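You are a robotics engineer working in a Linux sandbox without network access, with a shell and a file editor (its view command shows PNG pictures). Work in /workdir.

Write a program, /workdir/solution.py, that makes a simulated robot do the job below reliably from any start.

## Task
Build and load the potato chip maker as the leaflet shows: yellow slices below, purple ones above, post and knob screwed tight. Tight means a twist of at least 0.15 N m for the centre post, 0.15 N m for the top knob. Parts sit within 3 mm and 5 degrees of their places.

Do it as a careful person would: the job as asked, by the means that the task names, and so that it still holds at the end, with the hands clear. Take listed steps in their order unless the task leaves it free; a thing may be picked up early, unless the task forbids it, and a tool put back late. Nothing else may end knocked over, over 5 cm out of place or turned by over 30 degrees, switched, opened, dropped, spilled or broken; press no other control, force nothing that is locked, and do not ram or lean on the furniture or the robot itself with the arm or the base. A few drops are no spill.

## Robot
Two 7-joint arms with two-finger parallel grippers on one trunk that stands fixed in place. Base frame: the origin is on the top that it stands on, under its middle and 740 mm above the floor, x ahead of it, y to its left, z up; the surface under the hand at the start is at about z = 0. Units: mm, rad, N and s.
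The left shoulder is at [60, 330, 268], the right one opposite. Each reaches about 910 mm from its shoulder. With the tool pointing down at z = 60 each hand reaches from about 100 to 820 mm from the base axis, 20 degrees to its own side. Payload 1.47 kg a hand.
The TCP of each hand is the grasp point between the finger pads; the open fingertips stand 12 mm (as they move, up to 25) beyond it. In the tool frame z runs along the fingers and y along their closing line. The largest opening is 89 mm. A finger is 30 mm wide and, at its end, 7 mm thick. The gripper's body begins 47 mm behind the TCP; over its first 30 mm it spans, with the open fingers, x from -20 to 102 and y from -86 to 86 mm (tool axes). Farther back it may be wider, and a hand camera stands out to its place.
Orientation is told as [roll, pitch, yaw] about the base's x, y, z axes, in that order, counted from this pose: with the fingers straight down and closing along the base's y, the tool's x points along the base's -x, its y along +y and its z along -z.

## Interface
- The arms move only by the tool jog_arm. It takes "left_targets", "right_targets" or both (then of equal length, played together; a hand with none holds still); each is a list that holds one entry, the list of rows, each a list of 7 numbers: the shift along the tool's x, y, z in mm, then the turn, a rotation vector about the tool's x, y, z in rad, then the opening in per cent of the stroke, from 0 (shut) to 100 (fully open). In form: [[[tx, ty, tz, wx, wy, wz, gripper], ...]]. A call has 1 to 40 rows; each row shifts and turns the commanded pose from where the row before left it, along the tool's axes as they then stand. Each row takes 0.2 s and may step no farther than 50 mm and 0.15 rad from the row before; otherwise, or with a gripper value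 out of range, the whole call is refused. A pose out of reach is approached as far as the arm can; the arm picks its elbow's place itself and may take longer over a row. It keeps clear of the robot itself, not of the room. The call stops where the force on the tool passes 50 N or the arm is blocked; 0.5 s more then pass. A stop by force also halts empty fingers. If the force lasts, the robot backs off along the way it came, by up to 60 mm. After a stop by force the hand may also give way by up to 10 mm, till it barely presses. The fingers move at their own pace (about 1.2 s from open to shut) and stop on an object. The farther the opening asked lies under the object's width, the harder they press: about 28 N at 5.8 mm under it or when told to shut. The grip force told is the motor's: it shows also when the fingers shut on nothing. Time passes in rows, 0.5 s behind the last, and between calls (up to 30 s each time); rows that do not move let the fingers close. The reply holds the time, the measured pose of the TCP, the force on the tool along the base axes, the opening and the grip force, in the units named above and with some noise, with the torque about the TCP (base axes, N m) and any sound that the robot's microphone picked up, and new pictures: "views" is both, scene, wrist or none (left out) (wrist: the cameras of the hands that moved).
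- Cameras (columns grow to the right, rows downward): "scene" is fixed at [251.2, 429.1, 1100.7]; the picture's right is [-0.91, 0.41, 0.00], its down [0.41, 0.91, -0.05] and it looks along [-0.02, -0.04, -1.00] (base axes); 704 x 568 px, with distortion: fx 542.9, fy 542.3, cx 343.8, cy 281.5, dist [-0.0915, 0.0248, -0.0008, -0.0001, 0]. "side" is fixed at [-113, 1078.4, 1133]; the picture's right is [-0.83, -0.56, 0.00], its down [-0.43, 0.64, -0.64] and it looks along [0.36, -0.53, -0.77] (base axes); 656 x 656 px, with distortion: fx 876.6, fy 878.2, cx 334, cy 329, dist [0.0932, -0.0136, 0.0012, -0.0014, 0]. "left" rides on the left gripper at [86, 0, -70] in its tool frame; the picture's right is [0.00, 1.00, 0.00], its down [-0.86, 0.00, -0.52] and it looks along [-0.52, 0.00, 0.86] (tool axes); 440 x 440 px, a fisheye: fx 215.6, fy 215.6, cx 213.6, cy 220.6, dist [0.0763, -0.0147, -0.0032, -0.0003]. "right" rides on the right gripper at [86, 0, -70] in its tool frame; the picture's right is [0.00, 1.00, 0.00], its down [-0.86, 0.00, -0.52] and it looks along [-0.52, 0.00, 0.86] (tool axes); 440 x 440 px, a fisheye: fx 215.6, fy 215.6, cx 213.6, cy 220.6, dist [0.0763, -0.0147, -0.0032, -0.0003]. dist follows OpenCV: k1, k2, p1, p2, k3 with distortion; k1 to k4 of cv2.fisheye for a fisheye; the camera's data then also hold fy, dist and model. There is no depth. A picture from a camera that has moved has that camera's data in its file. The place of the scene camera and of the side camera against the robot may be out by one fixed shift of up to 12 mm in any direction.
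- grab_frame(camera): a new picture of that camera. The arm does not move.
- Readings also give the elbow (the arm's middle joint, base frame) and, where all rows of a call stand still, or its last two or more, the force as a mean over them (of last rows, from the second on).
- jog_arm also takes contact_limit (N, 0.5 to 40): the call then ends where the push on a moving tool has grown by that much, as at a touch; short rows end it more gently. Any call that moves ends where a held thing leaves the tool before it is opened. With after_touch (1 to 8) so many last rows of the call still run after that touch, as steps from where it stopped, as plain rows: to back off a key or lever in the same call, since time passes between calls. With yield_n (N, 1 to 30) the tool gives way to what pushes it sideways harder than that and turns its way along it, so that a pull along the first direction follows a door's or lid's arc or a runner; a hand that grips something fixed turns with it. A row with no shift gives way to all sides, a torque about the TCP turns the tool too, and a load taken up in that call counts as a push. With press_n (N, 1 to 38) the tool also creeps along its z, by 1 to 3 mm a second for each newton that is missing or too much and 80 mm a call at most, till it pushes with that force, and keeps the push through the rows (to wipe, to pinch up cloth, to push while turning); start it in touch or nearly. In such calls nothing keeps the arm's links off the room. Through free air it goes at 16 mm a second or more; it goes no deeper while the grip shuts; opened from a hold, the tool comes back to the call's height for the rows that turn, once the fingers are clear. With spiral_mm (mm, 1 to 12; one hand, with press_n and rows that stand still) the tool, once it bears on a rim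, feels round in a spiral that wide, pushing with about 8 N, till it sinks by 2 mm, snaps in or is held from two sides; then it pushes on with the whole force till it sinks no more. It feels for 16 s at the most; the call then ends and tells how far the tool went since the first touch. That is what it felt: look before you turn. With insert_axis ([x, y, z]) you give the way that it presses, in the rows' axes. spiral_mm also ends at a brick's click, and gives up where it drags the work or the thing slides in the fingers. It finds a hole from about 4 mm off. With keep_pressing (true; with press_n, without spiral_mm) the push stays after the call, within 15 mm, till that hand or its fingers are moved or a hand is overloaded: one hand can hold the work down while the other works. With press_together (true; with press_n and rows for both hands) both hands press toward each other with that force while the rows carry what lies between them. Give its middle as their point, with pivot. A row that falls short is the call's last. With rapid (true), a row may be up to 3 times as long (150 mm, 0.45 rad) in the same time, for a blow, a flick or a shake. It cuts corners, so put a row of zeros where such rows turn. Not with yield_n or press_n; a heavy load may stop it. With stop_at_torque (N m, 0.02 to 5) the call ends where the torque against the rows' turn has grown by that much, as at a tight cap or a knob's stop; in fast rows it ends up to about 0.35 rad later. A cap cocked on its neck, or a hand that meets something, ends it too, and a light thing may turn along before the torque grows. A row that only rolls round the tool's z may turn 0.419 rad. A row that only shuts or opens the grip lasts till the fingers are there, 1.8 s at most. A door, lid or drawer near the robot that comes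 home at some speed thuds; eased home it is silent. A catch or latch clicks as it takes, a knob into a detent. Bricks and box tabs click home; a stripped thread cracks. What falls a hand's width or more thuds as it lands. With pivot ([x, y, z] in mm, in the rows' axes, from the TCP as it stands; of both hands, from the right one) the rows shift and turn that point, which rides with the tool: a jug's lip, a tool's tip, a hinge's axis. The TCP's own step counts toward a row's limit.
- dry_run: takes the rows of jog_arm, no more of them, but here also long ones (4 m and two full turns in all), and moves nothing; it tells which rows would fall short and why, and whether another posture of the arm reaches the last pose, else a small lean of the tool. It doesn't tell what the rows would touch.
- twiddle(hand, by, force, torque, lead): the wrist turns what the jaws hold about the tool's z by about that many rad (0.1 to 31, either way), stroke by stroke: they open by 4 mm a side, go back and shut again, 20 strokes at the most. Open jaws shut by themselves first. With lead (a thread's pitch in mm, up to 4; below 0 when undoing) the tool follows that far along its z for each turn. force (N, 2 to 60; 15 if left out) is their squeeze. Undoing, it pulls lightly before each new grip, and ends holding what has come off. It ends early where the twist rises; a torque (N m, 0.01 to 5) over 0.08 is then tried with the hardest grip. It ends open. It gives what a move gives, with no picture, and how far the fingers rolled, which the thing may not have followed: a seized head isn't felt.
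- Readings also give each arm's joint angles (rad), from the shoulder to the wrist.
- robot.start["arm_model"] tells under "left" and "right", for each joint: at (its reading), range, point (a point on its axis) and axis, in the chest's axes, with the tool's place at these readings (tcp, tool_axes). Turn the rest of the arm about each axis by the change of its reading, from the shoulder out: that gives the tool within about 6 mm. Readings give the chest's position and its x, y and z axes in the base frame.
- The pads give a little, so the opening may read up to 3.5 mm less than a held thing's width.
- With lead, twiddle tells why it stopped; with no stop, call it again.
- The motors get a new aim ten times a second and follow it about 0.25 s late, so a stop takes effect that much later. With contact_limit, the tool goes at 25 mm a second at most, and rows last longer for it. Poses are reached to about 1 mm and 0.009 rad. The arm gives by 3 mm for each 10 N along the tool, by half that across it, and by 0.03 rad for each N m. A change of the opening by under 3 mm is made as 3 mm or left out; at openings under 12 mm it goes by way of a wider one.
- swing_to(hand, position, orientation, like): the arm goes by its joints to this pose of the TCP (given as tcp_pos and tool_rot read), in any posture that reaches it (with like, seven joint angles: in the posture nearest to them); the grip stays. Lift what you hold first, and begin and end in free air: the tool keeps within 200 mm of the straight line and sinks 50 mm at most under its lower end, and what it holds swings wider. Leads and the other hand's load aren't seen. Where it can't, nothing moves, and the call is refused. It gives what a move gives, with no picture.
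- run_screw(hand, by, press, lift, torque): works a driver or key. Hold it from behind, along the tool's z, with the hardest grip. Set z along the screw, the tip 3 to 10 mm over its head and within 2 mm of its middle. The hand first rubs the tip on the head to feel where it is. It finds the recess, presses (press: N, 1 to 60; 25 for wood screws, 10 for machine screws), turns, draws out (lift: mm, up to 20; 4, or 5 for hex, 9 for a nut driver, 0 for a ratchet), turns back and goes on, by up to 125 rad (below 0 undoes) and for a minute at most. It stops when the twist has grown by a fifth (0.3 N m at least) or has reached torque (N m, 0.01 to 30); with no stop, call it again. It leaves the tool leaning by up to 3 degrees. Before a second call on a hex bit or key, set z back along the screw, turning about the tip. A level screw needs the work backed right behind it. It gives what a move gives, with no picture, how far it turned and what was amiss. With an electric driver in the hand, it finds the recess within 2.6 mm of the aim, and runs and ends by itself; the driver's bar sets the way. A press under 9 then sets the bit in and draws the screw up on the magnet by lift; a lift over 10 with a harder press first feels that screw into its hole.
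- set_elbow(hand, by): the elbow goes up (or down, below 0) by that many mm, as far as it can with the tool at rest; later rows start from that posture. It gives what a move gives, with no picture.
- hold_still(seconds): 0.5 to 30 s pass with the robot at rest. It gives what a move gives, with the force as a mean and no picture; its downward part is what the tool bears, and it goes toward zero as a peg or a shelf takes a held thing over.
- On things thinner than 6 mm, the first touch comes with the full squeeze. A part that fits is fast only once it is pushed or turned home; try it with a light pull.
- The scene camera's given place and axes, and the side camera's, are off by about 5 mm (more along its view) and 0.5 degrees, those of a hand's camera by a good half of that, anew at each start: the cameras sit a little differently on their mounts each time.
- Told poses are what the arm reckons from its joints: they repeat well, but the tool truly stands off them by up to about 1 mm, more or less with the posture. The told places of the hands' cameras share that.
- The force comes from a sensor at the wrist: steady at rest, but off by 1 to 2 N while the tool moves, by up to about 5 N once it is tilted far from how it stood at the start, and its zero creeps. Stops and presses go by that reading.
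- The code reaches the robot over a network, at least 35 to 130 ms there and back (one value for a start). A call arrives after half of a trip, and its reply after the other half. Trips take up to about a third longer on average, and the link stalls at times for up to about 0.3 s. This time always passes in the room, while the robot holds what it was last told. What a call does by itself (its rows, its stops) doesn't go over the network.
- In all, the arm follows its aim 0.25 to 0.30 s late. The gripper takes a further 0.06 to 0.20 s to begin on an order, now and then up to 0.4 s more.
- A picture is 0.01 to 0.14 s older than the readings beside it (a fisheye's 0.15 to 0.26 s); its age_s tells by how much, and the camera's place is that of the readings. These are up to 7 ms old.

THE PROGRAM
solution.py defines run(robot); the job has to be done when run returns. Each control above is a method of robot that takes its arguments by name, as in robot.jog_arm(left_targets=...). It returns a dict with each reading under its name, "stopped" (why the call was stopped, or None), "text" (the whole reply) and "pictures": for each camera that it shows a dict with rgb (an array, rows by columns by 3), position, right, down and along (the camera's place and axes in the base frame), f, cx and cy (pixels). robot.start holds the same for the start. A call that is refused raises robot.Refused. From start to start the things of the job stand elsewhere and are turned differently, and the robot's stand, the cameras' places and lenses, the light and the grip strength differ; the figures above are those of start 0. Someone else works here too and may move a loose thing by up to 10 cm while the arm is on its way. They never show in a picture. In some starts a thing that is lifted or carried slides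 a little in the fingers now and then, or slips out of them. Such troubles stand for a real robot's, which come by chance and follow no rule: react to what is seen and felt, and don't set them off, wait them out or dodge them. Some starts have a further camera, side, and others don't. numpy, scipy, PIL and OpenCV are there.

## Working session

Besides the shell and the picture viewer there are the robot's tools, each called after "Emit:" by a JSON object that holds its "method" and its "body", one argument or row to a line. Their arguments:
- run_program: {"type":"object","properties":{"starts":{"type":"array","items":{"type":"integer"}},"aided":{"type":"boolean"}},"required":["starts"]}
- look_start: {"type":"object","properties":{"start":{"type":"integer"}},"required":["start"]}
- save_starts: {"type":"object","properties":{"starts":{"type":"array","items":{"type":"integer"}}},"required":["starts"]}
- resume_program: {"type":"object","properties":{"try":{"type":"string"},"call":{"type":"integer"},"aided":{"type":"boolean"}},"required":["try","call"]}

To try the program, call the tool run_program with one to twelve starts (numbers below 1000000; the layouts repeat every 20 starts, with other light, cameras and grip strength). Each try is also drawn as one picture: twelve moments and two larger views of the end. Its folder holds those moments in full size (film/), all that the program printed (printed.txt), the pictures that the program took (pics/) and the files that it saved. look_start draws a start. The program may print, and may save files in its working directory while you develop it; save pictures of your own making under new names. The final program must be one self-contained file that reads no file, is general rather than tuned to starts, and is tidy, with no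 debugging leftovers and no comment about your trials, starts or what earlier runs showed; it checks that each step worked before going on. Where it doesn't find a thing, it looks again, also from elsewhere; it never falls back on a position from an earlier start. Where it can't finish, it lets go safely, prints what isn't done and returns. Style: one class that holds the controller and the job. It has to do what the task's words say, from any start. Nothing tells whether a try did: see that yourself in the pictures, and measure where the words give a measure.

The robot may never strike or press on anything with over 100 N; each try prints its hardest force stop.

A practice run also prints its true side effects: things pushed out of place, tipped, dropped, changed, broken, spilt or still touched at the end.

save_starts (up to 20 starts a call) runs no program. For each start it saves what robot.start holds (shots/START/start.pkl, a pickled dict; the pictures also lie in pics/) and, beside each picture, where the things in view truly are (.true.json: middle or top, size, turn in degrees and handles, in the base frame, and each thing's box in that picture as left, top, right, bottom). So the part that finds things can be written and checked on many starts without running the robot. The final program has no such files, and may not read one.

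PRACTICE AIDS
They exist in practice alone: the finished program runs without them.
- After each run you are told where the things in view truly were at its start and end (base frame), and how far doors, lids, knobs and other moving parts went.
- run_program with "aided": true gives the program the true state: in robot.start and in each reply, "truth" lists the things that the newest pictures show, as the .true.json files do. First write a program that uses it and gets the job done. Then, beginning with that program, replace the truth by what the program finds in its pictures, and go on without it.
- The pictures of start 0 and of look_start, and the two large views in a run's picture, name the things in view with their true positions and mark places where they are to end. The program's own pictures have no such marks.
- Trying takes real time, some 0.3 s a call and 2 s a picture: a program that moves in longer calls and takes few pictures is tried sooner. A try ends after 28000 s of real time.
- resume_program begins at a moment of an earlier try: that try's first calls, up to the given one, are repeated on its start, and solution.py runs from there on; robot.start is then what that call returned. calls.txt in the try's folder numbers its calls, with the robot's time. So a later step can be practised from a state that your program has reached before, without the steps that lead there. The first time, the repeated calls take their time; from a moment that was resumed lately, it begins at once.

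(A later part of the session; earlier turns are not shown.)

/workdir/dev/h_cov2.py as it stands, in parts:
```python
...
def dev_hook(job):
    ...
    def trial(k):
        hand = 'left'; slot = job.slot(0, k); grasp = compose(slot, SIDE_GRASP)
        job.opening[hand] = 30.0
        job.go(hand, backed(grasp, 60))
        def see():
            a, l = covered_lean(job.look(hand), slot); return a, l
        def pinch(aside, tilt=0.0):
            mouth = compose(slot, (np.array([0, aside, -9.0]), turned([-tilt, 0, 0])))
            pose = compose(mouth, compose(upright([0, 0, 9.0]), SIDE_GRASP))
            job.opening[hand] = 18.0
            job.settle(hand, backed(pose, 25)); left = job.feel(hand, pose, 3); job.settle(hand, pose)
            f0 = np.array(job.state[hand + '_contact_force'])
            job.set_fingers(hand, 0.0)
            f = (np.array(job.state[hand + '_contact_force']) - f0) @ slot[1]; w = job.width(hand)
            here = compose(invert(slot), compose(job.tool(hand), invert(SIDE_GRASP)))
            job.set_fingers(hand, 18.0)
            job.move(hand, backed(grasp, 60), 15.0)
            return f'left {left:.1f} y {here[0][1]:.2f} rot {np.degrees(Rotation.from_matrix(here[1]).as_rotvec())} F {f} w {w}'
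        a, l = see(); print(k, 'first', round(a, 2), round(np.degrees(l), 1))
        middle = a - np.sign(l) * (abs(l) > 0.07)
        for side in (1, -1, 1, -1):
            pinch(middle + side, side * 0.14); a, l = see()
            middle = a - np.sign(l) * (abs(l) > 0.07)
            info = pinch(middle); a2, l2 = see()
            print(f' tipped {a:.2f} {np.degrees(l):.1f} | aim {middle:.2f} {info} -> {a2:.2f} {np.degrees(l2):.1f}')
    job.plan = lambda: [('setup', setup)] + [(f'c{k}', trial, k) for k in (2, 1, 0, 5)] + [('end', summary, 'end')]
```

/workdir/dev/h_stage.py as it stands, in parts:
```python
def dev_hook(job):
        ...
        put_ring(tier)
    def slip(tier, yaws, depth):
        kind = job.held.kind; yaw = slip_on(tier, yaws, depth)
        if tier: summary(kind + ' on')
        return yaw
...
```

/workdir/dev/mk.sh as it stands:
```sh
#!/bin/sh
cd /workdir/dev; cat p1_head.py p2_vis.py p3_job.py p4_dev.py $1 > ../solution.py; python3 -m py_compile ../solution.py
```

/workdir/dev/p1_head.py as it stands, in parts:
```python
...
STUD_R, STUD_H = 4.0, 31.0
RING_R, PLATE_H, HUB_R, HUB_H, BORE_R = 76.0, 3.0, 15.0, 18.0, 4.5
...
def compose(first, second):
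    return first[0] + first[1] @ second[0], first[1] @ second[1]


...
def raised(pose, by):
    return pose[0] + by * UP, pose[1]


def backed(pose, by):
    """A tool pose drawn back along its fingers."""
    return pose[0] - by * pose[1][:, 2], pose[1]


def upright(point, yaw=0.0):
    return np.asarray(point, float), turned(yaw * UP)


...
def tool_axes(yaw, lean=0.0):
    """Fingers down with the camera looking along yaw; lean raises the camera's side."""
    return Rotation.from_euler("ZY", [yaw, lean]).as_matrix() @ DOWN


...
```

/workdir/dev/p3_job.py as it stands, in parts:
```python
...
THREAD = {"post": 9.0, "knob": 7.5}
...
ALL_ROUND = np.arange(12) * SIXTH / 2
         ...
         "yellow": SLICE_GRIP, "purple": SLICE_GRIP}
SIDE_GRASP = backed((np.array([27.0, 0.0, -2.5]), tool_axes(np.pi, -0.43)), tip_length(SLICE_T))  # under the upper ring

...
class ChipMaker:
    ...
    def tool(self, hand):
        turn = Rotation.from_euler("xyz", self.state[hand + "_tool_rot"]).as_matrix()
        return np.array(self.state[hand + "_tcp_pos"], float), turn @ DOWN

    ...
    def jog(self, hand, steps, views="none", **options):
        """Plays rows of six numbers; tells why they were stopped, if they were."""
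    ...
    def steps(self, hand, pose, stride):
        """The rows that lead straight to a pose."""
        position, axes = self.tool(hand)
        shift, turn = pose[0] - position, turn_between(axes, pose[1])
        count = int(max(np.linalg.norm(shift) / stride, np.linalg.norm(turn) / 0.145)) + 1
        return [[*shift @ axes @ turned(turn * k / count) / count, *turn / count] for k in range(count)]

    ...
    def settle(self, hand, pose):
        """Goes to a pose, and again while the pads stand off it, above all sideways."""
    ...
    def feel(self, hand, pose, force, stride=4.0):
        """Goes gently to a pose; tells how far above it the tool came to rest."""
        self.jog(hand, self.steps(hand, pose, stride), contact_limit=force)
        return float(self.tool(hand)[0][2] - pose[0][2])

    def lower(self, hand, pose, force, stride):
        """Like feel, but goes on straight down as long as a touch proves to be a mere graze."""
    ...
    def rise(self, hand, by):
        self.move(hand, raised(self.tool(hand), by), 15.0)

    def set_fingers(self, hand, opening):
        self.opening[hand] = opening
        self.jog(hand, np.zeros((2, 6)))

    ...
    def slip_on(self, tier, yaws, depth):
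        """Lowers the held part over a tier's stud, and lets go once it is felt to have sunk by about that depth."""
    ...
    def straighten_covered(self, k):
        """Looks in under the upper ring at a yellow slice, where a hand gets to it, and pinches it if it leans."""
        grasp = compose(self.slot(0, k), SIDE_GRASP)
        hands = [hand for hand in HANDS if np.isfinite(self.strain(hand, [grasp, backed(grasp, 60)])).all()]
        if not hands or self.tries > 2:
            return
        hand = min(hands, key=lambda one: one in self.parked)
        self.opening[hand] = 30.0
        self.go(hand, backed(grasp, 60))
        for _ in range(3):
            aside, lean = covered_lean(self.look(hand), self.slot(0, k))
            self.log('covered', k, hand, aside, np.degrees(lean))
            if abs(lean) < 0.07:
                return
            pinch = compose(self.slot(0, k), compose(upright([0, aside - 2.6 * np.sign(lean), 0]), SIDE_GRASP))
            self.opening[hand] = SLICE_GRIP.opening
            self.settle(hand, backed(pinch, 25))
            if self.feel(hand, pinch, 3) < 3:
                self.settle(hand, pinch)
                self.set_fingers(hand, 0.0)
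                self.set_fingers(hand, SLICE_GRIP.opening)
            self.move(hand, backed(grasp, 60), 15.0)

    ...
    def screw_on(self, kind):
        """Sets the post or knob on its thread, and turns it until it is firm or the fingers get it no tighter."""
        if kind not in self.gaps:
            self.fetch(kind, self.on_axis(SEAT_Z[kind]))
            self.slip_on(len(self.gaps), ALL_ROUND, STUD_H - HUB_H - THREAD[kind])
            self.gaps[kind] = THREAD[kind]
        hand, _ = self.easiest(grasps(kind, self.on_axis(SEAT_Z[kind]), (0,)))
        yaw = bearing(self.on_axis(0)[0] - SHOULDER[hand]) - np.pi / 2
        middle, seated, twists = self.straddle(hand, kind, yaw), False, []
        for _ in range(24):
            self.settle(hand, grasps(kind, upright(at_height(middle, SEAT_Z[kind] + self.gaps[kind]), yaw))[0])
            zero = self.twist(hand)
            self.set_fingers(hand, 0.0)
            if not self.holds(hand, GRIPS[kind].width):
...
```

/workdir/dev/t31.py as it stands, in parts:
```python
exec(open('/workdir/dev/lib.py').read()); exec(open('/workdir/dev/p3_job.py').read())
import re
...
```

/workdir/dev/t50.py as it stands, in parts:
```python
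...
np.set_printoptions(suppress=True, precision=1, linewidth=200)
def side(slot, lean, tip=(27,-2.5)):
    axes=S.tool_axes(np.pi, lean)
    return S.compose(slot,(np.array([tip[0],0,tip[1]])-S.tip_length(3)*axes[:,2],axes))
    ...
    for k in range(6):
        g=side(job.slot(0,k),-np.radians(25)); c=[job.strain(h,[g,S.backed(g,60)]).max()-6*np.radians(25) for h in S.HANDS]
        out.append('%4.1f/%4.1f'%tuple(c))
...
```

View /tmp/c.png

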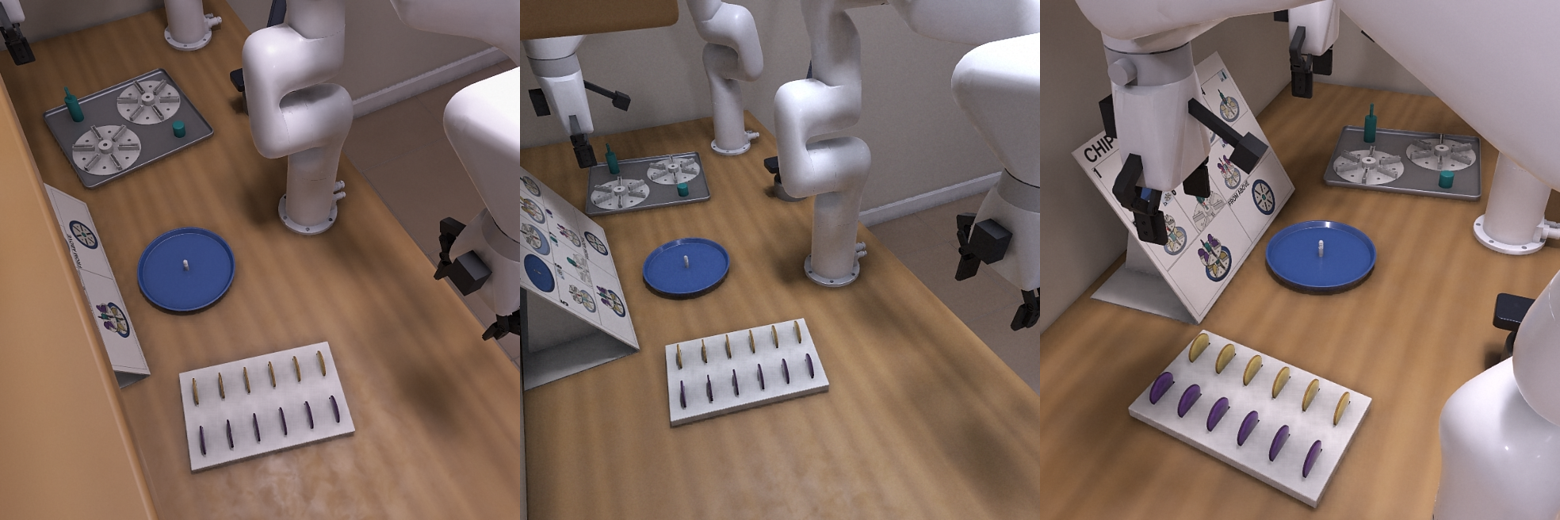

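```bash
cd /workdir && grep -E " (53[3-9]|54[0-6])\.[0-9] s" runs/128_start998/calls.txt | tr '\n' ';'; echo; grep -E " (49[0-9]|50[0-1])\.[0-9] s" runs/128_start981/calls.txt | tr '\n' ';'; for s in 981 998; do awk '/STEP screw knob/{f=1} f' runs/128_start$s/log.txt | sed -n 15,18p | cut -c1-200; done; cat > dev/h_probe.py <<'E'


def dev_hook(job):
    spy = job.robot
    def tilts():
        seen = {}
        for camera in [c for c in ('side', 'right') if c in CAMS]:
            for t in spy.r.grab_frame(camera=camera)['truth']: seen[t['name'][:6], round(t['centre'][0] / 8), round(t['centre'][1] / 8), t['centre'][2]] = t
        return ' '.join(str(t['tilt']) for t in seen.values() if 'yellow' in t['name'])
    CAMS = ('side',)
    def probe():
        hand = 'left'; job.opening[hand] = 0.0; job.parked = {'right'}
        start = job.tool(hand); print('start', start[0], tilts())
        F = lambda: np.array(job.state[hand + '_contact_force'])
        job.jog(hand, np.zeros((3, 6))); f0 = F(); m0 = np.array(job.state[hand + '_moment'])
        for d in np.arange(1.5, 11, 0.5):
            job.jog(hand, job.steps(hand, raised(start, -d), 20) + [[0] * 6] * 3)
            print(d, job.tool(hand)[0] - start[0], F() - f0, np.array(job.state[hand + '_moment']) - m0, tilts())
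            if F()[2] - f0[2] > 4: break
        job.set_fingers(hand, 44); print('open', F() - f0, tilts())
        job.rise(hand, 50)
    job.plan = lambda: [('p', probe)]
    job.skew = lambda: 0
E
sh dev/mk.sh h_probe.py
```

```text
338 533.5 s jog_arm;339 534.3 s jog_arm;340 535.4 s jog_arm;341 536.2 s jog_arm;342 537.0 s jog_arm;343 537.9 s jog_arm;344 540.5 s jog_arm;345 541.9 s jog_arm;346 543.3 s jog_arm;347 544.7 s jog_arm;348 544.8 s grab_frame;349 544.9 s grab_frame;350 545.0 s grab_frame;351 545.0 s grab_frame;
308 490.0 s jog_arm;309 490.9 s jog_arm;310 492.1 s jog_arm;311 492.9 s jog_arm;312 493.8 s jog_arm;313 495.9 s jog_arm;314 497.2 s jog_arm;315 498.1 s jog_arm;316 499.0 s jog_arm;317 499.9 s jog_arm;318 501.1 s jog_arm;319 501.9 s jog_arm;[306 497.2] lower 6.9 0.4 [ 0.35  0.52 -6.5 ]
[306 497.2] slip on knob 3.5 [ 0.32  0.52 -3.5 ] [-0.3, -0.1, 0.7]
[309 499.9] in hand knob [-0.1  0.  -0.7] [-0.  -0.2 -0. ] 0.46 0.86
[309 499.9] see ring 1 [345.4 354.3  86. ] 41.5 0.68 0.86
[337 541.9] lower 2.6 0.0 [-0.46 -0.26 -2.6 ]
[337 541.9] slip on knob -0.4 [-0.46 -0.25  0.4 ] [0.3, -0.5, 0.4]
[347 559.0] confirm dish [341.   97.9   0. ] 0.0 1.0 1.0
[347 559.0] stands [341.09  97.84 109.52] 1.0 1.0
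```

Emit:
{"method": "resume_program", "body": {
  "try": "128_start998",
  "call": 343,
  "aided": true
}}

```text
start 998: the program ran to its end; ended at 576 s after 45 calls; force stops 0; side effects: none; picture: runs/130_start998/film.png
truly, at the start (base frame, mm): drip dish middle [343.0, 99.0, 21.0], turned 169.0 degrees; slotted ring middle [255.0, -406.0, 13.0], turned -92.0 degrees; yellow potato slice middle [244.0, 330.0, 28.0], turned -86.0 degrees; yellow potato slice middle [288.0, 333.0, 28.0], turned -86.0 degrees; yellow potato slice middle [332.0, 337.0, 28.0], turned -86.0 degrees; yellow potato slice middle [376.0, 340.0, 28.0], turned -86.0 degrees; yellow potato slice middle [419.0, 343.0, 28.0], turned -86.0 degrees; yellow potato slice middle [463.0, 347.0, 28.0], turned -86.0 degrees; slotted ring middle [407.0, -321.0, 13.0], turned -92.0 degrees; purple potato slice middle [238.0, 410.0, 28.0], turned -86.0 degrees; purple potato slice middle [282.0, 413.0, 28.0], turned -86.0 degrees; purple potato slice middle [326.0, 416.0, 28.0], turned -86.0 degrees; purple potato slice middle [370.0, 420.0, 28.0], turned -86.0 degrees; purple potato slice middle [413.0, 423.0, 28.0], turned -86.0 degrees; purple potato slice middle [457.0, 426.0, 28.0], turned -86.0 degrees; centre post middle [418.0, -451.0, 49.0], turned 88.0 degrees
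truly, at the end (base frame, mm): drip dish middle [343.0, 99.0, 21.0], turned 170.0 degrees; slotted ring middle [343.0, 99.0, 19.0], turned -9.0 degrees; yellow potato slice middle [393.0, 92.0, 35.0], turned 171.0 degrees; yellow potato slice middle [360.0, 54.0, 35.0], turned -69.0 degrees; yellow potato slice middle [375.0, 138.0, 35.0], turned 51.0 degrees; yellow potato slice middle [313.0, 61.0, 35.0], turned -128.0 degrees; yellow potato slice middle [293.0, 107.0, 35.0], turned -9.0 degrees; yellow potato slice middle [325.0, 146.0, 35.0], turned -69.0 degrees; slotted ring middle [344.0, 99.0, 95.0], turned -4.0 degrees; purple potato slice middle [238.0, 410.0, 28.0], turned -86.0 degrees; purple potato slice middle [282.0, 413.0, 28.0], turned -86.0 degrees; purple potato slice middle [325.0, 416.0, 28.0], turned -86.0 degrees; purple potato slice middle [369.0, 420.0, 28.0], turned -86.0 degrees; purple potato slice middle [413.0, 423.0, 28.0], turned -86.0 degrees; purple potato slice middle [457.0, 426.0, 28.0], turned -86.0 degrees; centre post middle [343.0, 99.0, 72.0], turned 172.0 degrees
start [342.6  98.4 150. ] 37 8 8 8 8 8
1.5 [-0.3  0.1 -1.9] [ 0.  -0.1  0. ] [0.02 0.   0.  ] 37 8 8 8 8 8
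2.0 [-0.2  0.1 -1.8] [-0.1 -0.2  0. ] [ 0.03 -0.01  0.  ] 37 8 8 8 8 8
2.5 [-0.2  0.1 -1.8] [-0.1 -0.1  0. ] [ 0.02 -0.01  0.  ] 37 8 8 8 8 8
3.0 [ 0.1 -0.5 -3.4] [ 0.   0.1 -0.1] [-0.01  0.01  0.  ] 37 8 8 8 8 8
3.5 [ 0.2 -0.5 -3.4] [0.1 0.1 0. ] [-0.02  0.01  0.  ] 37 8 8 8 8 8
4.0 [ 0.1  0.7 -4.4] [-0.1 -0.5  0.3] [0.03 0.   0.  ] 37 8 8 8 8 8
4.5 [-0.1 -0.7 -4.5] [ 0.  -0.1  0. ] [0.01 0.01 0.  ] 37 8 8 8 8 8
5.0 [-0.1  0.8 -4.6] [-0.2 -0.2 -0.1] [-0.01 -0.01  0.  ] 37 8 8 8 8 8
5.5 [-0.1  0.1 -5.7] [-0.6 -0.1  0.1] [0.01 0.   0.01] 37 8 8 8 8 8
6.0 [-0.1  0.1 -5.7] [-0.3  0.1  0. ] [0.   0.01 0.  ] 37 8 8 8 8 8
6.5 [-0.2  0.  -7.2] [-0.7 -0.1 -0.3] [-0.02  0.03  0.  ] 37 8 8 8 8 8
7.0 [-0.2  0.  -7.4] [-3.4  0.2 -0.6] [0.02 0.09 0.  ] 37 8 8 8 7 8
7.5 [-0.2 -0.1 -7.5] [-3.7  0.   0.4] [0.02 0.12 0.  ] 37 8 8 8 8 8
8.0 [-0.1 -0.2 -7.9] [-3.5 -0.4  0.2] [0.05 0.09 0.01] 37 8 8 8 8 8
8.5 [-0.1  0.6 -8.8] [-3.7  1.  -0.2] [0.03 0.08 0.03] 37 8 8 8 7 8
9.0 [-0.1  0.6 -8.8] [-3.6  1.  -0.2] [0.02 0.08 0.03] 37 7 8 8 7 8
9.5 [ 0.2  0.7 -8.8] [-4.   4.2  2.5] [ 0.01  0.07 -0.01] 37 7 8 8 7 7
10.0 [ 0.2  0.4 -8.8] [-4.2  6.   4.4] [0.06 0.03 0.01] 37 7 7 7 7 7
open [-0.1 -0.3  0.1] 37 8 8 8 8 8
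```

Emit:
{"method": "resume_program", "body": {
  "try": "128_start981",
  "call": 312,
  "aided": true
}}

```text
start 981: the program ran to its end; ended at 537 s after 47 calls; force stops 0; side effects: none; picture: runs/131_start981/film.png
truly, at the start (base frame, mm): drip dish middle [347.0, 353.0, 21.0], turned 86.0 degrees; slotted ring middle [247.0, -131.0, 13.0], turned -84.0 degrees; yellow potato slice middle [212.0, 646.0, 28.0], turned -104.0 degrees; yellow potato slice middle [255.0, 636.0, 28.0], turned -104.0 degrees; yellow potato slice middle [298.0, 625.0, 28.0], turned -104.0 degrees; yellow potato slice middle [340.0, 614.0, 28.0], turned -104.0 degrees; yellow potato slice middle [383.0, 603.0, 28.0], turned -104.0 degrees; yellow potato slice middle [426.0, 593.0, 28.0], turned -104.0 degrees; slotted ring middle [387.0, -26.0, 13.0], turned -84.0 degrees; purple potato slice middle [232.0, 724.0, 28.0], turned -104.0 degrees; purple potato slice middle [275.0, 713.0, 28.0], turned -104.0 degrees; purple potato slice middle [317.0, 703.0, 28.0], turned -104.0 degrees; purple potato slice middle [360.0, 692.0, 28.0], turned -104.0 degrees; purple potato slice middle [403.0, 681.0, 28.0], turned -104.0 degrees; purple potato slice middle [445.0, 670.0, 28.0], turned -104.0 degrees; centre post middle [415.0, -154.0, 49.0], turned 96.0 degrees
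truly, at the end (base frame, mm): drip dish middle [346.0, 355.0, 21.0], turned 85.0 degrees; slotted ring middle [347.0, 355.0, 95.0], turned -19.0 degrees; yellow potato slice middle [387.0, 386.0, 35.0], turned -145.0 degrees; yellow potato slice middle [393.0, 336.0, 35.0], turned 156.0 degrees; yellow potato slice middle [351.0, 305.0, 35.0], turned 95.0 degrees; yellow potato slice middle [342.0, 406.0, 35.0], turned -84.0 degrees; yellow potato slice middle [307.0, 328.0, 35.0], turned -144.0 degrees; yellow potato slice middle [302.0, 376.0, 35.0], turned 156.0 degrees; slotted ring middle [346.0, 356.0, 19.0], turned -24.0 degrees; purple potato slice middle [232.0, 724.0, 28.0], turned -104.0 degrees; purple potato slice middle [275.0, 713.0, 28.0], turned -104.0 degrees; purple potato slice middle [317.0, 703.0, 28.0], turned -104.0 degrees; purple potato slice middle [360.0, 692.0, 28.0], turned -104.0 degrees; purple potato slice middle [403.0, 681.0, 28.0], turned -104.0 degrees; purple potato slice middle [445.0, 670.0, 28.0], turned -104.0 degrees; centre post middle [346.0, 355.0, 72.0], turned 148.0 degrees
start [344.1 353.7 148.1] 8 8 8 8 8 8
1.5 [ 0.3  0.1 -1.5] [-0.1 -0.1  0.2] [ 0.01  0.   -0.01] 8 8 8 8 8 8
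2.0 [ 0.3  0.1 -1.5] [-0.1 -0.1  0.2] [ 0.02  0.   -0.01] 8 8 8 8 8 8
2.5 [ 0.3  0.2 -2.6] [-0.2 -0.2  0.2] [ 0.04 -0.02  0.01] 8 8 8 8 8 8
3.0 [-0.9 -0.5 -3.5] [-0.2 -0.1  0.2] [ 0.01 -0.03 -0.01] 8 8 8 8 8 8
3.5 [ 0.3  0.4 -3.7] [-0.1  0.   0.2] [ 0.   -0.01 -0.01] 8 8 8 8 8 8
4.0 [ 0.3  0.4 -3.7] [ 0.  -0.1  0.3] [ 0.01  0.   -0.01] 8 8 8 8 8 8
4.5 [-0.1 -0.8 -4.9] [-0.2  0.3  0.3] [-0.04 -0.02 -0.01] 8 8 8 8 8 8
5.0 [ 0.3  0.2 -4.8] [-0.2  0.1  0.3] [-0.03 -0.02 -0.02] 8 8 8 8 8 8
5.5 [ 0.3  0.2 -4.9] [-0.1  0.1  0.3] [-0.02 -0.02 -0.02] 8 8 8 8 8 8
6.0 [-0.6  0.3 -5.9] [ 0.4 -0.3  0. ] [-0.02  0.01 -0.01] 8 8 8 8 8 8
6.5 [ 0.1 -0.8 -6.9] [-0.6  0.1  0.1] [ 0.02 -0.03  0.  ] 8 8 8 8 8 8
7.0 [ 0.2  0.  -7.1] [-0.5 -0.4  0.1] [ 0.    0.   -0.01] 8 8 8 8 8 8
7.5 [-0.8  0.3 -7.4] [ 0.  -0.2  0.4] [ 0.01 -0.02 -0.01] 8 8 8 8 8 8
8.0 [-0.6  0.4 -9. ] [-1.7  2.  -0.9] [-0.12  0.01 -0.01] 7 8 8 7 8 7
8.5 [ 0.   0.1 -8.9] [-2.1  1.8 -2.3] [-0.12  0.15  0.  ] 7 8 8 7 7 8
9.0 [ 0.1  0.  -8.9] [-2.4  1.8 -1.1] [-0.18  0.1   0.01] 7 8 8 7 7 8
9.5 [ 0.4 -0.2 -8.7] [-2.   1.6 -1.5] [-0.16  0.04 -0.02] 7 8 8 7 7 8
10.0 [ 0.6  0.5 -8.8] [-2.4  2.9  1.3] [-0.18  0.07 -0.01] 7 8 8 7 7 8
10.5 [ 0.6  0.5 -8.9] [-3.   4.3  3.9] [-0.18  0.15  0.01] 7 8 8 7 7 8
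open [0.  0.3 0.5] 8 8 8 8 8 8
```

```bash
cd /workdir; grep -h "slip on knob" runs/1[0-2][0-9]_*/log.txt runs/[89][0-9]_*/log.txt runs/0[89][0-9]_*/log.txt 2>/dev/null | awk '{print $6}' | sort -n | uniq -c | awk '{printf "%s×%s ", $2, $1}'; echo; for s in 980 981 982 983 984 985 986 987 988 989 997 998; do echo -n "$s: "; grep -h "slip on \(knob\|post\)" runs/128_start$s/log.txt | awk '{printf "%s %s; ", $5, $6}'; echo; done; grep -n "def slip_on" -A20 dev/p3_job.py
```

```text
-0.8×1 -0.7×3 -0.6×9 -0.5×8 -0.4×13 -0.3×7 -0.2×3 2.0×1 2.2×3 3.3×2 3.4×1 3.5×1 3.6×2 3.7×1 3.8×1 3.9×2 4.2×2 5.3×2 6.5×1 8.0×1 8.1×1 8.2×3 8.3×2 8.4×1 
980: post 0.1; knob -0.4; 
981: post 0.1; knob 3.5; knob 5.3; knob -0.7; 
982: post -0.2; knob -0.3; 
983: post -0.1; knob -0.4; 
984: post -0.1; knob 3.8; knob -0.5; 
985: post -0.3; knob -0.5; 
986: post 0.0; knob -0.4; 
987: post 4.1; post 3.9; post 4.1; post 4.1; post 3.3; post 3.8; post -0.1; knob -0.4; 
988: post -0.1; knob -0.4; 
989: post 0.0; knob -0.5; 
997: post 0.3; knob -0.6; 
998: post -0.1; knob -0.4; 
807:    def slip_on(self, tier, yaws, depth):
808-        """Lowers the held part over a tier's stud, and lets go once it is felt to have sunk by about that depth."""
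809-        hand, tip = self.held.hand, RING_Z[tier] + STUD_H
810-        height = self.touch_tip(tip, yaws) - depth
811-        for nudge in NUDGES:
812-            yaw = self.hover(tip, yaws)
813-            position, axes = self.carrying(compose(self.on_axis(tip, yaw), upright(nudge)))
814-            seat = at_height(position - KNOB_AIM * (self.held.kind == "knob") * axes[:, 0], height), axes
815-            self.settle(hand, raised(seat, depth + 3))
816-            left = self.lower(hand, raised(seat, -3), 4, max(depth / 12, 1)) - 3
817-            self.log("slip on", self.held.kind, left, (self.tool(hand)[0] - seat[0]) @ seat[1], self.state[hand + "_contact_force"])
818-            if left < min(depth / 4, 2.5):
819-                self.let_go()
820-                return yaw
821-            self.rise(hand, max(depth - left, 0) + 10)
822-        raise RuntimeError(f"the {self.held.kind} does not go onto its stud")
823-
824-    def put_ring(self, tier):
825-        """Puts a ring on its stud; the upper one with its slots above those of the lower one."""
826-        if len(self.rings) == tier:
827-            yaw = self.rings[0] + KNOB_DRAG if tier else bearing(self.on_axis(0)[0] - SHOULDER["left"]) + SIXTH / 2
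```

```bash
cd /workdir && cat > dev/h_probe.py <<'E'


def dev_hook(job):
    spy = job.robot
    def tilts():
        T = spy.r.grab_frame(camera='side')['truth']; K = [t for t in T + spy.r.grab_frame(camera='left')['truth'] if 'knob' in t['name']][:1]
        return ' '.join(str(t['tilt']) for t in T if 'yellow' in t['name']) + str([(t['centre'], t['tilt']) for t in K])
    def probe():
        hand = 'left'; job.opening[hand] = 0.0; job.parked = {'right'}
        start = job.tool(hand); print('start', start[0], tilts())
        F = lambda: np.array(job.state[hand + '_contact_force'])
        for depth, x, y in [(2, 0, 0), (2, 1, 0), (2, -1, 0), (2, 0, 1), (2, 0, -1), (2, 1.6, 0), (2, -1.6, 0), (2, 0, 1.6), (2, 0, -1.6), (8.5, 0, 0), (8.5, 0, 0), (8.5, 0.5, 0), (8.5, 0, 0.5)]:
            above = compose(start, upright([x, y, 0]))
            job.settle(hand, above); f0 = F()
            left = job.feel(hand, raised(above, -3 - depth), 4 if depth > 5 else 2.5, 1.0)
            info = f'{depth} {x} {y} stop {bool(job.state["stopped"])} at {(job.tool(hand)[0] - start[0]) @ start[1]} F {F() - f0}'
            t0 = tilts() if depth > 5 else ''
            job.set_fingers(hand, 44); print(info, t0, '->', tilts())
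            job.settle(hand, raised(start, -8.8)); job.set_fingers(hand, 0.0); f0 = F()
            job.feel(hand, raised(start, 6), 3, 1.0); print('   up', bool(job.state['stopped']), F() - f0, tilts())
    job.plan = lambda: [('p', probe)]
    job.skew = lambda: 0
E
sh dev/mk.sh h_probe.py
```

```text
(no output)
```

Emit:
{"method": "resume_program", "body": {
  "try": "128_start998",
  "call": 343,
  "aided": true
}}

```text
start 998: the program ran to its end; ended at 706 s after 178 calls; force stops 0; side effects: none; picture: runs/132_start998/film.png
truly, at the start (base frame, mm): drip dish middle [343.0, 99.0, 21.0], turned 169.0 degrees; slotted ring middle [255.0, -406.0, 13.0], turned -92.0 degrees; yellow potato slice middle [244.0, 330.0, 28.0], turned -86.0 degrees; yellow potato slice middle [288.0, 333.0, 28.0], turned -86.0 degrees; yellow potato slice middle [332.0, 337.0, 28.0], turned -86.0 degrees; yellow potato slice middle [376.0, 340.0, 28.0], turned -86.0 degrees; yellow potato slice middle [419.0, 343.0, 28.0], turned -86.0 degrees; yellow potato slice middle [463.0, 347.0, 28.0], turned -86.0 degrees; slotted ring middle [407.0, -321.0, 13.0], turned -92.0 degrees; purple potato slice middle [238.0, 410.0, 28.0], turned -86.0 degrees; purple potato slice middle [282.0, 413.0, 28.0], turned -86.0 degrees; purple potato slice middle [326.0, 416.0, 28.0], turned -86.0 degrees; purple potato slice middle [370.0, 420.0, 28.0], turned -86.0 degrees; purple potato slice middle [413.0, 423.0, 28.0], turned -86.0 degrees; purple potato slice middle [457.0, 426.0, 28.0], turned -86.0 degrees; centre post middle [418.0, -451.0, 49.0], turned 88.0 degrees
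truly, at the end (base frame, mm): drip dish middle [340.0, 100.0, 21.0], turned 170.0 degrees; slotted ring middle [340.0, 101.0, 19.0], turned -9.0 degrees; yellow potato slice middle [368.0, 140.0, 35.0], turned 50.0 degrees; yellow potato slice middle [311.0, 61.0, 35.0], turned -127.0 degrees; yellow potato slice middle [290.0, 111.0, 35.0], turned -7.0 degrees; yellow potato slice middle [321.0, 149.0, 35.0], turned -69.0 degrees; slotted ring middle [339.0, 100.0, 95.0], turned -5.0 degrees; purple potato slice middle [238.0, 410.0, 28.0], turned -86.0 degrees; purple potato slice middle [282.0, 413.0, 28.0], turned -86.0 degrees; purple potato slice middle [325.0, 416.0, 28.0], turned -86.0 degrees; purple potato slice middle [369.0, 420.0, 28.0], turned -86.0 degrees; purple potato slice middle [413.0, 423.0, 28.0], turned -86.0 degrees; purple potato slice middle [457.0, 426.0, 28.0], turned -86.0 degrees; centre post middle [340.0, 100.0, 72.0], turned 173.0 degrees; top knob middle [463.0, 3.0, 14.0], turned 133.0 degrees
start [342.6  98.4 150. ] 8 8 8 8[([343.0, 98.0, 134.0], 0)]
2 0 0 stop False at [-0.28 -0.07  4.6 ] F [ 0.2 -0.1 -0.2]  -> 8 8 8 8[([342.0, 98.0, 125.0], 0)]
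   up True [ 0.1  1.  -0.1] 8 8 8 8[([342.0, 98.0, 125.0], 0)]
2 1 0 stop False at [ 0.21 -0.01  5.1 ] F [0.  0.2 0.3]  -> 11 9 10 8[([343.0, 99.0, 125.0], 0)]
   up True [-0.3 -0.9 -0.4] 11 9 10 8[([343.0, 99.0, 125.0], 0)]
2 -1 0 stop True at [-0.85  0.14  2.6 ] F [0.  0.2 0.3]  -> 11 11 11 20[([461.0, 5.0, 14.0], 88)]
   up True [-0.2 -0.1 -1. ] 11 11 11 20[([463.0, 3.0, 14.0], 90)]
2 0 1 stop False at [-0.25  1.18  4.5 ] F [-0.1 -0.2  0.2]  -> 11 11 11 20[([463.0, 3.0, 14.0], 90)]
   up False [-0.6 -0.1  0. ] 11 11 11 20[([463.0, 3.0, 14.0], 90)]
2 0 -1 stop False at [ 0.04 -0.71  4.7 ] F [ 0.1 -0.2  0.2]  -> 11 11 11 20[([463.0, 3.0, 14.0], 90)]
   up True [-0.1 -0.1 -0.5] 11 11 11 20[([463.0, 3.0, 14.0], 90)]
2 1.6 0 stop False at [ 1.58 -0.45  4.6 ] F [ 0.5 -0.3  0. ]  -> 11 11 11 20[([463.0, 3.0, 14.0], 90)]
   up True [-0.3 -0.3 -0.9] 11 11 11 20[([463.0, 3.0, 14.0], 90)]
2 -1.6 0 stop False at [-1.5  -0.17  5.6 ] F [ 0.2 -0.2  0.5]  -> 11 11 11 20[([463.0, 3.0, 14.0], 90)]
   up False [-0.1  0.   0.2] 11 11 11 20[([463.0, 3.0, 14.0], 90)]
2 0 1.6 stop False at [0.03 1.48 5.2 ] F [-0.3 -0.2  0.1]  -> 11 11 11 20[([463.0, 3.0, 14.0], 90)]
   up False [ 0.1  0.2 -0.1] 11 11 11 20[([463.0, 3.0, 14.0], 90)]
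2 0 -1.6 stop False at [ 0.07 -1.66  4.8 ] F [0.2 0.2 0.1]  -> 11 11 11 20[([463.0, 3.0, 14.0], 90)]
   up False [ 0.   0.1 -0.1] 11 11 11 20[([463.0, 3.0, 14.0], 90)]
8.5 0 0 stop True at [0.34 0.03 8.8 ] F [-0.1  0.   0.5] 11 11 11 20[([463.0, 3.0, 14.0], 90)] -> 11 11 11 20[([463.0, 3.0, 14.0], 90)]
   up False [-0.2  0.4 -0.5] 11 11 11 20[([463.0, 3.0, 14.0], 90)]
8.5 0 0 stop True at [-0.    0.23  8.6 ] F [0.  0.3 0.5] 11 11 11 20[([463.0, 3.0, 14.0], 90)] -> 11 11 11 20[([463.0, 3.0, 14.0], 90)]
   up False [-0.3  0.3 -0.3] 11 11 11 20[([463.0, 3.0, 14.0], 90)]
8.5 0.5 0 stop True at [0.57 0.02 8.8 ] F [ 0.  -0.3  0.5] 11 11 11 20[([463.0, 3.0, 14.0], 90)] -> 11 11 11 20[([463.0, 3.0, 14.0], 90)]
   up False [-0.1 -0.3 -0.1] 11 11 11 20[([463.0, 3.0, 14.0], 90)]
8.5 0 0.5 stop True at [ 0.02 -0.13  8.8 ] F [-0.4  0.1  0.5] 11 11 11 20[([463.0, 3.0, 14.0], 90)] -> 11 11 11 20[([463.0, 3.0, 14.0], 90)]
   up True [ 0.1 -0.2 -0.2] 11 11 11 20[([463.0, 3.0, 14.0], 90)]
```

```bash
cd /workdir && sed -i 's/tip=(27,-2.5)/tip=(30.5,-1.5)/; s/np.radians(25)/np.radians(15)/g; s/S.backed(g,60)/S.backed(g,70)/' dev/t50.py && python3 dev/t50.py | tail -20 && python3 - <<'E'
p='/workdir/dev/p3_job.py'; t=open(p).read()
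t=t.replace('np.array([27.0, 0.0, -2.5]), tool_axes(np.pi, -0.43)','np.array([30.0, 0.0, -2.0]), tool_axes(np.pi, -0.27)').replace('backed(grasp, 60)','backed(grasp, 70)')
t=t.replace('''    def slip_on(self, tier, yaws, depth):
''','''    def slip_on(self, tier, yaws, depth, beyond=3):
''').replace('''            left = self.lower(hand, raised(seat, -3), 4, max(depth / 12, 1)) - 3
''','''            left = self.lower(hand, raised(seat, -beyond), 4, max(depth / 12, 1)) - beyond
''').replace('if left < min(depth / 4, 2.5):','if left < np.clip(depth / 4, 1, 2.5):')
t=t.replace('''            self.slip_on(len(self.gaps), ALL_ROUND, STUD_H - HUB_H - THREAD[kind])
''','''            if kind == "post":
                self.slip_on(0, ALL_ROUND, STUD_H - HUB_H - THREAD[kind])
            else:  # held until it takes the thread, the knob would jerk the dish and tip the slices
                self.slip_on(1, ALL_ROUND, 2.3, beyond=0)
''')
open(p,'w').write(t)
p='/workdir/dev/h_cov2.py'; t=open(p).read()
t=t.replace('backed(grasp, 60)','backed(grasp, 70)').replace('middle = a - np.sign(l) * (abs(l) > 0.07)','middle = a - 2.6 * np.sign(l) * (abs(l) > 0.07)').replace('for k in (2, 1, 0, 5)','for k in (2, 1, 0, 3, 5)').replace('for side in (1, -1, 1, -1)','for side in (1, -1, 1)')
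open(p,'w').write(t)
p='/workdir/dev/h_stage.py'; t=open(p).read()
t=t.replace('def slip(tier, yaws, depth):','def slip(tier, yaws, depth, **k):').replace('yaw = slip_on(tier, yaws, depth)','yaw = slip_on(tier, yaws, depth, **k)')
open(p,'w').write(t)
E
sh dev/mk.sh h_cov2.py
```

```text
0 [322.0, 311.0]  0.0/ inf   0.1/ inf   inf/ inf   inf/ inf   0.1/ 1.4   0.0/ 1.2
1 [347.0, 353.0]  0.0/ inf   0.2/ inf   inf/ inf   inf/ inf   0.2/ 1.2   0.0/ inf
2 [326.0, -33.0]  0.0/ 0.1   0.2/ 0.0   0.9/ 0.1   0.9/ 0.3   2.0/ inf   0.0/ 0.6
3 [284.0, 331.0]  0.0/ inf   0.1/ inf   inf/ inf   inf/ inf   0.1/ 2.1   0.0/ 1.4
4 [342.0, 1.0]  0.0/ 0.1   0.2/ 0.0   0.9/ 0.3   0.9/ 0.6   1.4/ inf   0.0/ 0.5
5 [281.0, 147.0]  0.0/ 0.2   0.2/ inf   inf/ inf   inf/ inf   0.2/ 1.4   0.0/ 0.7
6 [289.0, -122.0]  0.5/ 0.1   0.2/ 0.0   0.9/ 0.0   0.9/ 0.2   inf/ inf   1.8/ 0.8
7 [338.0, -75.0]  0.3/ 0.1   0.2/ 0.0   0.9/ 0.1   0.9/ 0.3   2.6/ inf   0.3/ 0.5
8 [330.0, -1.0]  0.0/ 0.1   0.2/ 0.0   0.9/ 0.4   0.9/ 0.7   1.5/ inf   0.0/ 0.6
9 [357.0, 194.0]  0.0/ inf   0.2/ inf   inf/ inf   inf/ 2.7   0.2/ inf   0.0/ 0.5
10 [288.0, 358.0]  0.0/ inf   0.1/ inf   inf/ inf   inf/ inf   0.1/ 1.9   0.0/ inf
11 [340.0, 137.0]  0.0/ 0.2   0.2/ inf   1.2/ 2.3   1.2/ 2.3   0.2/ inf   0.0/ 0.5
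12 [328.0, 284.0]  0.0/ inf   0.2/ inf   inf/ inf   inf/ inf   0.2/ 1.5   0.0/ 0.6
13 [332.0, 117.0]  0.0/ 0.1   0.2/ inf   1.1/ 2.0   1.1/ 2.2   0.2/ inf   0.0/ 0.6
14 [328.0, 3.0]  0.0/ 0.1   0.2/ 0.0   0.9/ 0.5   0.9/ 0.8   1.5/ inf   0.0/ 0.6
15 [348.0, 321.0]  0.0/ inf   0.2/ inf   inf/ inf   inf/ inf   0.2/ 1.3   0.0/ inf
16 [286.0, 307.0]  0.0/ inf   0.1/ inf   inf/ inf   inf/ inf   0.1/ 2.2   0.0/ 0.7
17 [362.0, -145.0]  inf/ 0.1   0.3/ 0.0   1.0/ 0.1   1.0/ 0.4   inf/ inf   inf/ 0.4
18 [343.0, 99.0]  0.0/ 0.1   0.2/ inf   0.9/ 1.6   0.9/ 1.9   0.2/ inf   0.0/ 0.5
19 [324.0, 249.0]  0.0/ inf   0.2/ inf   inf/ inf   inf/ inf   0.2/ inf   0.0/ 0.5
```

Emit:
{"method": "resume_program", "body": {
  "try": "124_start975",
  "call": 513,
  "aided": true
}}

```text
start 975: the program ran to its end; ended at 1122 s after 225 calls; force stops 0; side effects: none; picture: runs/133_start975/film.png
truly, at the start (base frame, mm): drip dish middle [348.0, 321.0, 21.0], turned -76.0 degrees; slotted ring middle [248.0, -60.0, 13.0], turned -92.0 degrees; yellow potato slice middle [235.0, 613.0, 28.0], turned -97.0 degrees; yellow potato slice middle [278.0, 607.0, 28.0], turned -97.0 degrees; yellow potato slice middle [322.0, 602.0, 28.0], turned -97.0 degrees; yellow potato slice middle [366.0, 597.0, 28.0], turned -97.0 degrees; yellow potato slice middle [409.0, 592.0, 28.0], turned -97.0 degrees; yellow potato slice middle [453.0, 587.0, 28.0], turned -97.0 degrees; slotted ring middle [402.0, 25.0, 13.0], turned -92.0 degrees; purple potato slice middle [244.0, 692.0, 28.0], turned -97.0 degrees; purple potato slice middle [288.0, 687.0, 28.0], turned -97.0 degrees; purple potato slice middle [331.0, 682.0, 28.0], turned -97.0 degrees; purple potato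 slice middle [375.0, 676.0, 28.0], turned -97.0 degrees; purple potato slice middle [419.0, 671.0, 28.0], turned -97.0 degrees; purple potato slice middle [462.0, 666.0, 28.0], turned -97.0 degrees; centre post middle [412.0, -106.0, 49.0], turned 88.0 degrees
truly, at the end (base frame, mm): drip dish middle [345.0, 322.0, 21.0], turned -76.0 degrees; slotted ring middle [344.0, 322.0, 19.0], turned -31.0 degrees; yellow potato slice middle [387.0, 295.0, 35.0], turned 149.0 degrees; yellow potato slice middle [346.0, 370.0, 35.0], turned -91.0 degrees; yellow potato slice middle [302.0, 298.0, 35.0], turned -151.0 degrees; yellow potato slice middle [300.0, 349.0, 35.0], turned 149.0 degrees; slotted ring middle [344.0, 322.0, 95.0], turned -31.0 degrees; purple potato slice middle [244.0, 692.0, 28.0], turned -97.0 degrees; purple potato slice middle [288.0, 687.0, 28.0], turned -97.0 degrees; purple potato slice middle [332.0, 682.0, 28.0], turned -97.0 degrees; purple potato slice middle [375.0, 676.0, 28.0], turned -97.0 degrees; purple potato slice middle [419.0, 671.0, 28.0], turned -97.0 degrees; purple potato slice middle [463.0, 666.0, 28.0], turned -97.0 degrees; centre post middle [345.0, 322.0, 72.0], turned 137.0 degrees; top knob middle [345.0, 322.0, 118.0], turned 132.0 degrees; maze leaflet middle [585.0, 270.0, 833.0], turned -90.0 degrees
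begin 0 [('dish', 345, 322, 21, -76), ('ring', 344, 322, 19, -31), ('ring', 345, 322, 95, -31)]
ready [(0, 8), (2, 12), (3, 6), (4, 8)] [('dish', 345, 322, 21, -76), ('ring', 344, 322, 19, -31), ('ring', 345, 322, 95, -31)]
2 first -1.24 -9.5
 tipped 2.70 9.4 | aim 0.10 left 0.3 y -0.31 rot [-0.11  0.11 -0.18] F [-0.4   0.09  0.2 ] w 2.3 -> 3.01 8.9
 tipped -0.88 -9.4 | aim 1.72 left 0.7 y 1.83 rot [ 0.17 -0.29  0.08] F [ 0.02 -1.    0.2 ] w 2.3 -> 0.95 1.1
 tipped 3.01 9.4 | aim 0.41 left 0.2 y 0.52 rot [ 0.  -0.4  0.3] F [ 0.1  0.  -0.1] w 2.3 -> -0.03 0.2
1 first 2.45 8.0
 tipped 2.42 9.1 | aim -0.18 left -0.4 y 0.13 rot [ 0.17  0.06 -0.36] F [-0.04  0.14  0.  ] w 2.3 -> 0.32 -0.0
 tipped -1.92 -8.7 | aim 0.68 left -0.3 y 0.43 rot [-0.55 -0.17  0.23] F [ 0.13 -0.18  0.  ] w 2.3 -> -0.12 2.1
 tipped 2.67 9.1 | aim 0.07 left 0.3 y 0.29 rot [ 0.39 -0.06 -0.2 ] F [0.  0.  0.1] w 2.3 -> -0.05 1.5
0 first -0.77 0.5
 tipped 1.76 6.8 | aim -0.84 left 0.7 y -0.90 rot [ 0.11 -0.4  -0.35] F [-0.14  0.03 -0.1 ] w 2.3 -> -1.16 0.7
 tipped -3.30 -6.5 | aim -0.70 left -0.1 y -1.40 rot [-0.22  0.06 -0.14] F [-0.19  0.12  0.1 ] w 2.3 -> -1.57 0.9
 tipped 1.57 7.8 | aim -1.03 left -0.1 y -1.28 rot [ 0.28 -0.   -0.11] F [ 0.14 -0.03 -0.2 ] w 2.3 -> -1.90 2.5
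3 first 0.19 0.6
Setback: the left arm fell short.
3 first -0.1 0.3
Setback: the left arm fell short.
3 first 0.27 1.3
Setback: the left arm fell short.
3 first 0.8 -0.4
Setback: the left arm fell short.
3 first 0.03 1.5
Setback: the left arm fell short.
3 first 0.25 0.2
Setback: the left arm fell short.
3 first 0.5 -0.6
Setback: the left arm fell short.
3 first 0.11 1.2
Setback: the left arm fell short.
3 first 0.02 1.3
Setback: the left arm fell short.
Not done: c3, c5, end.
```

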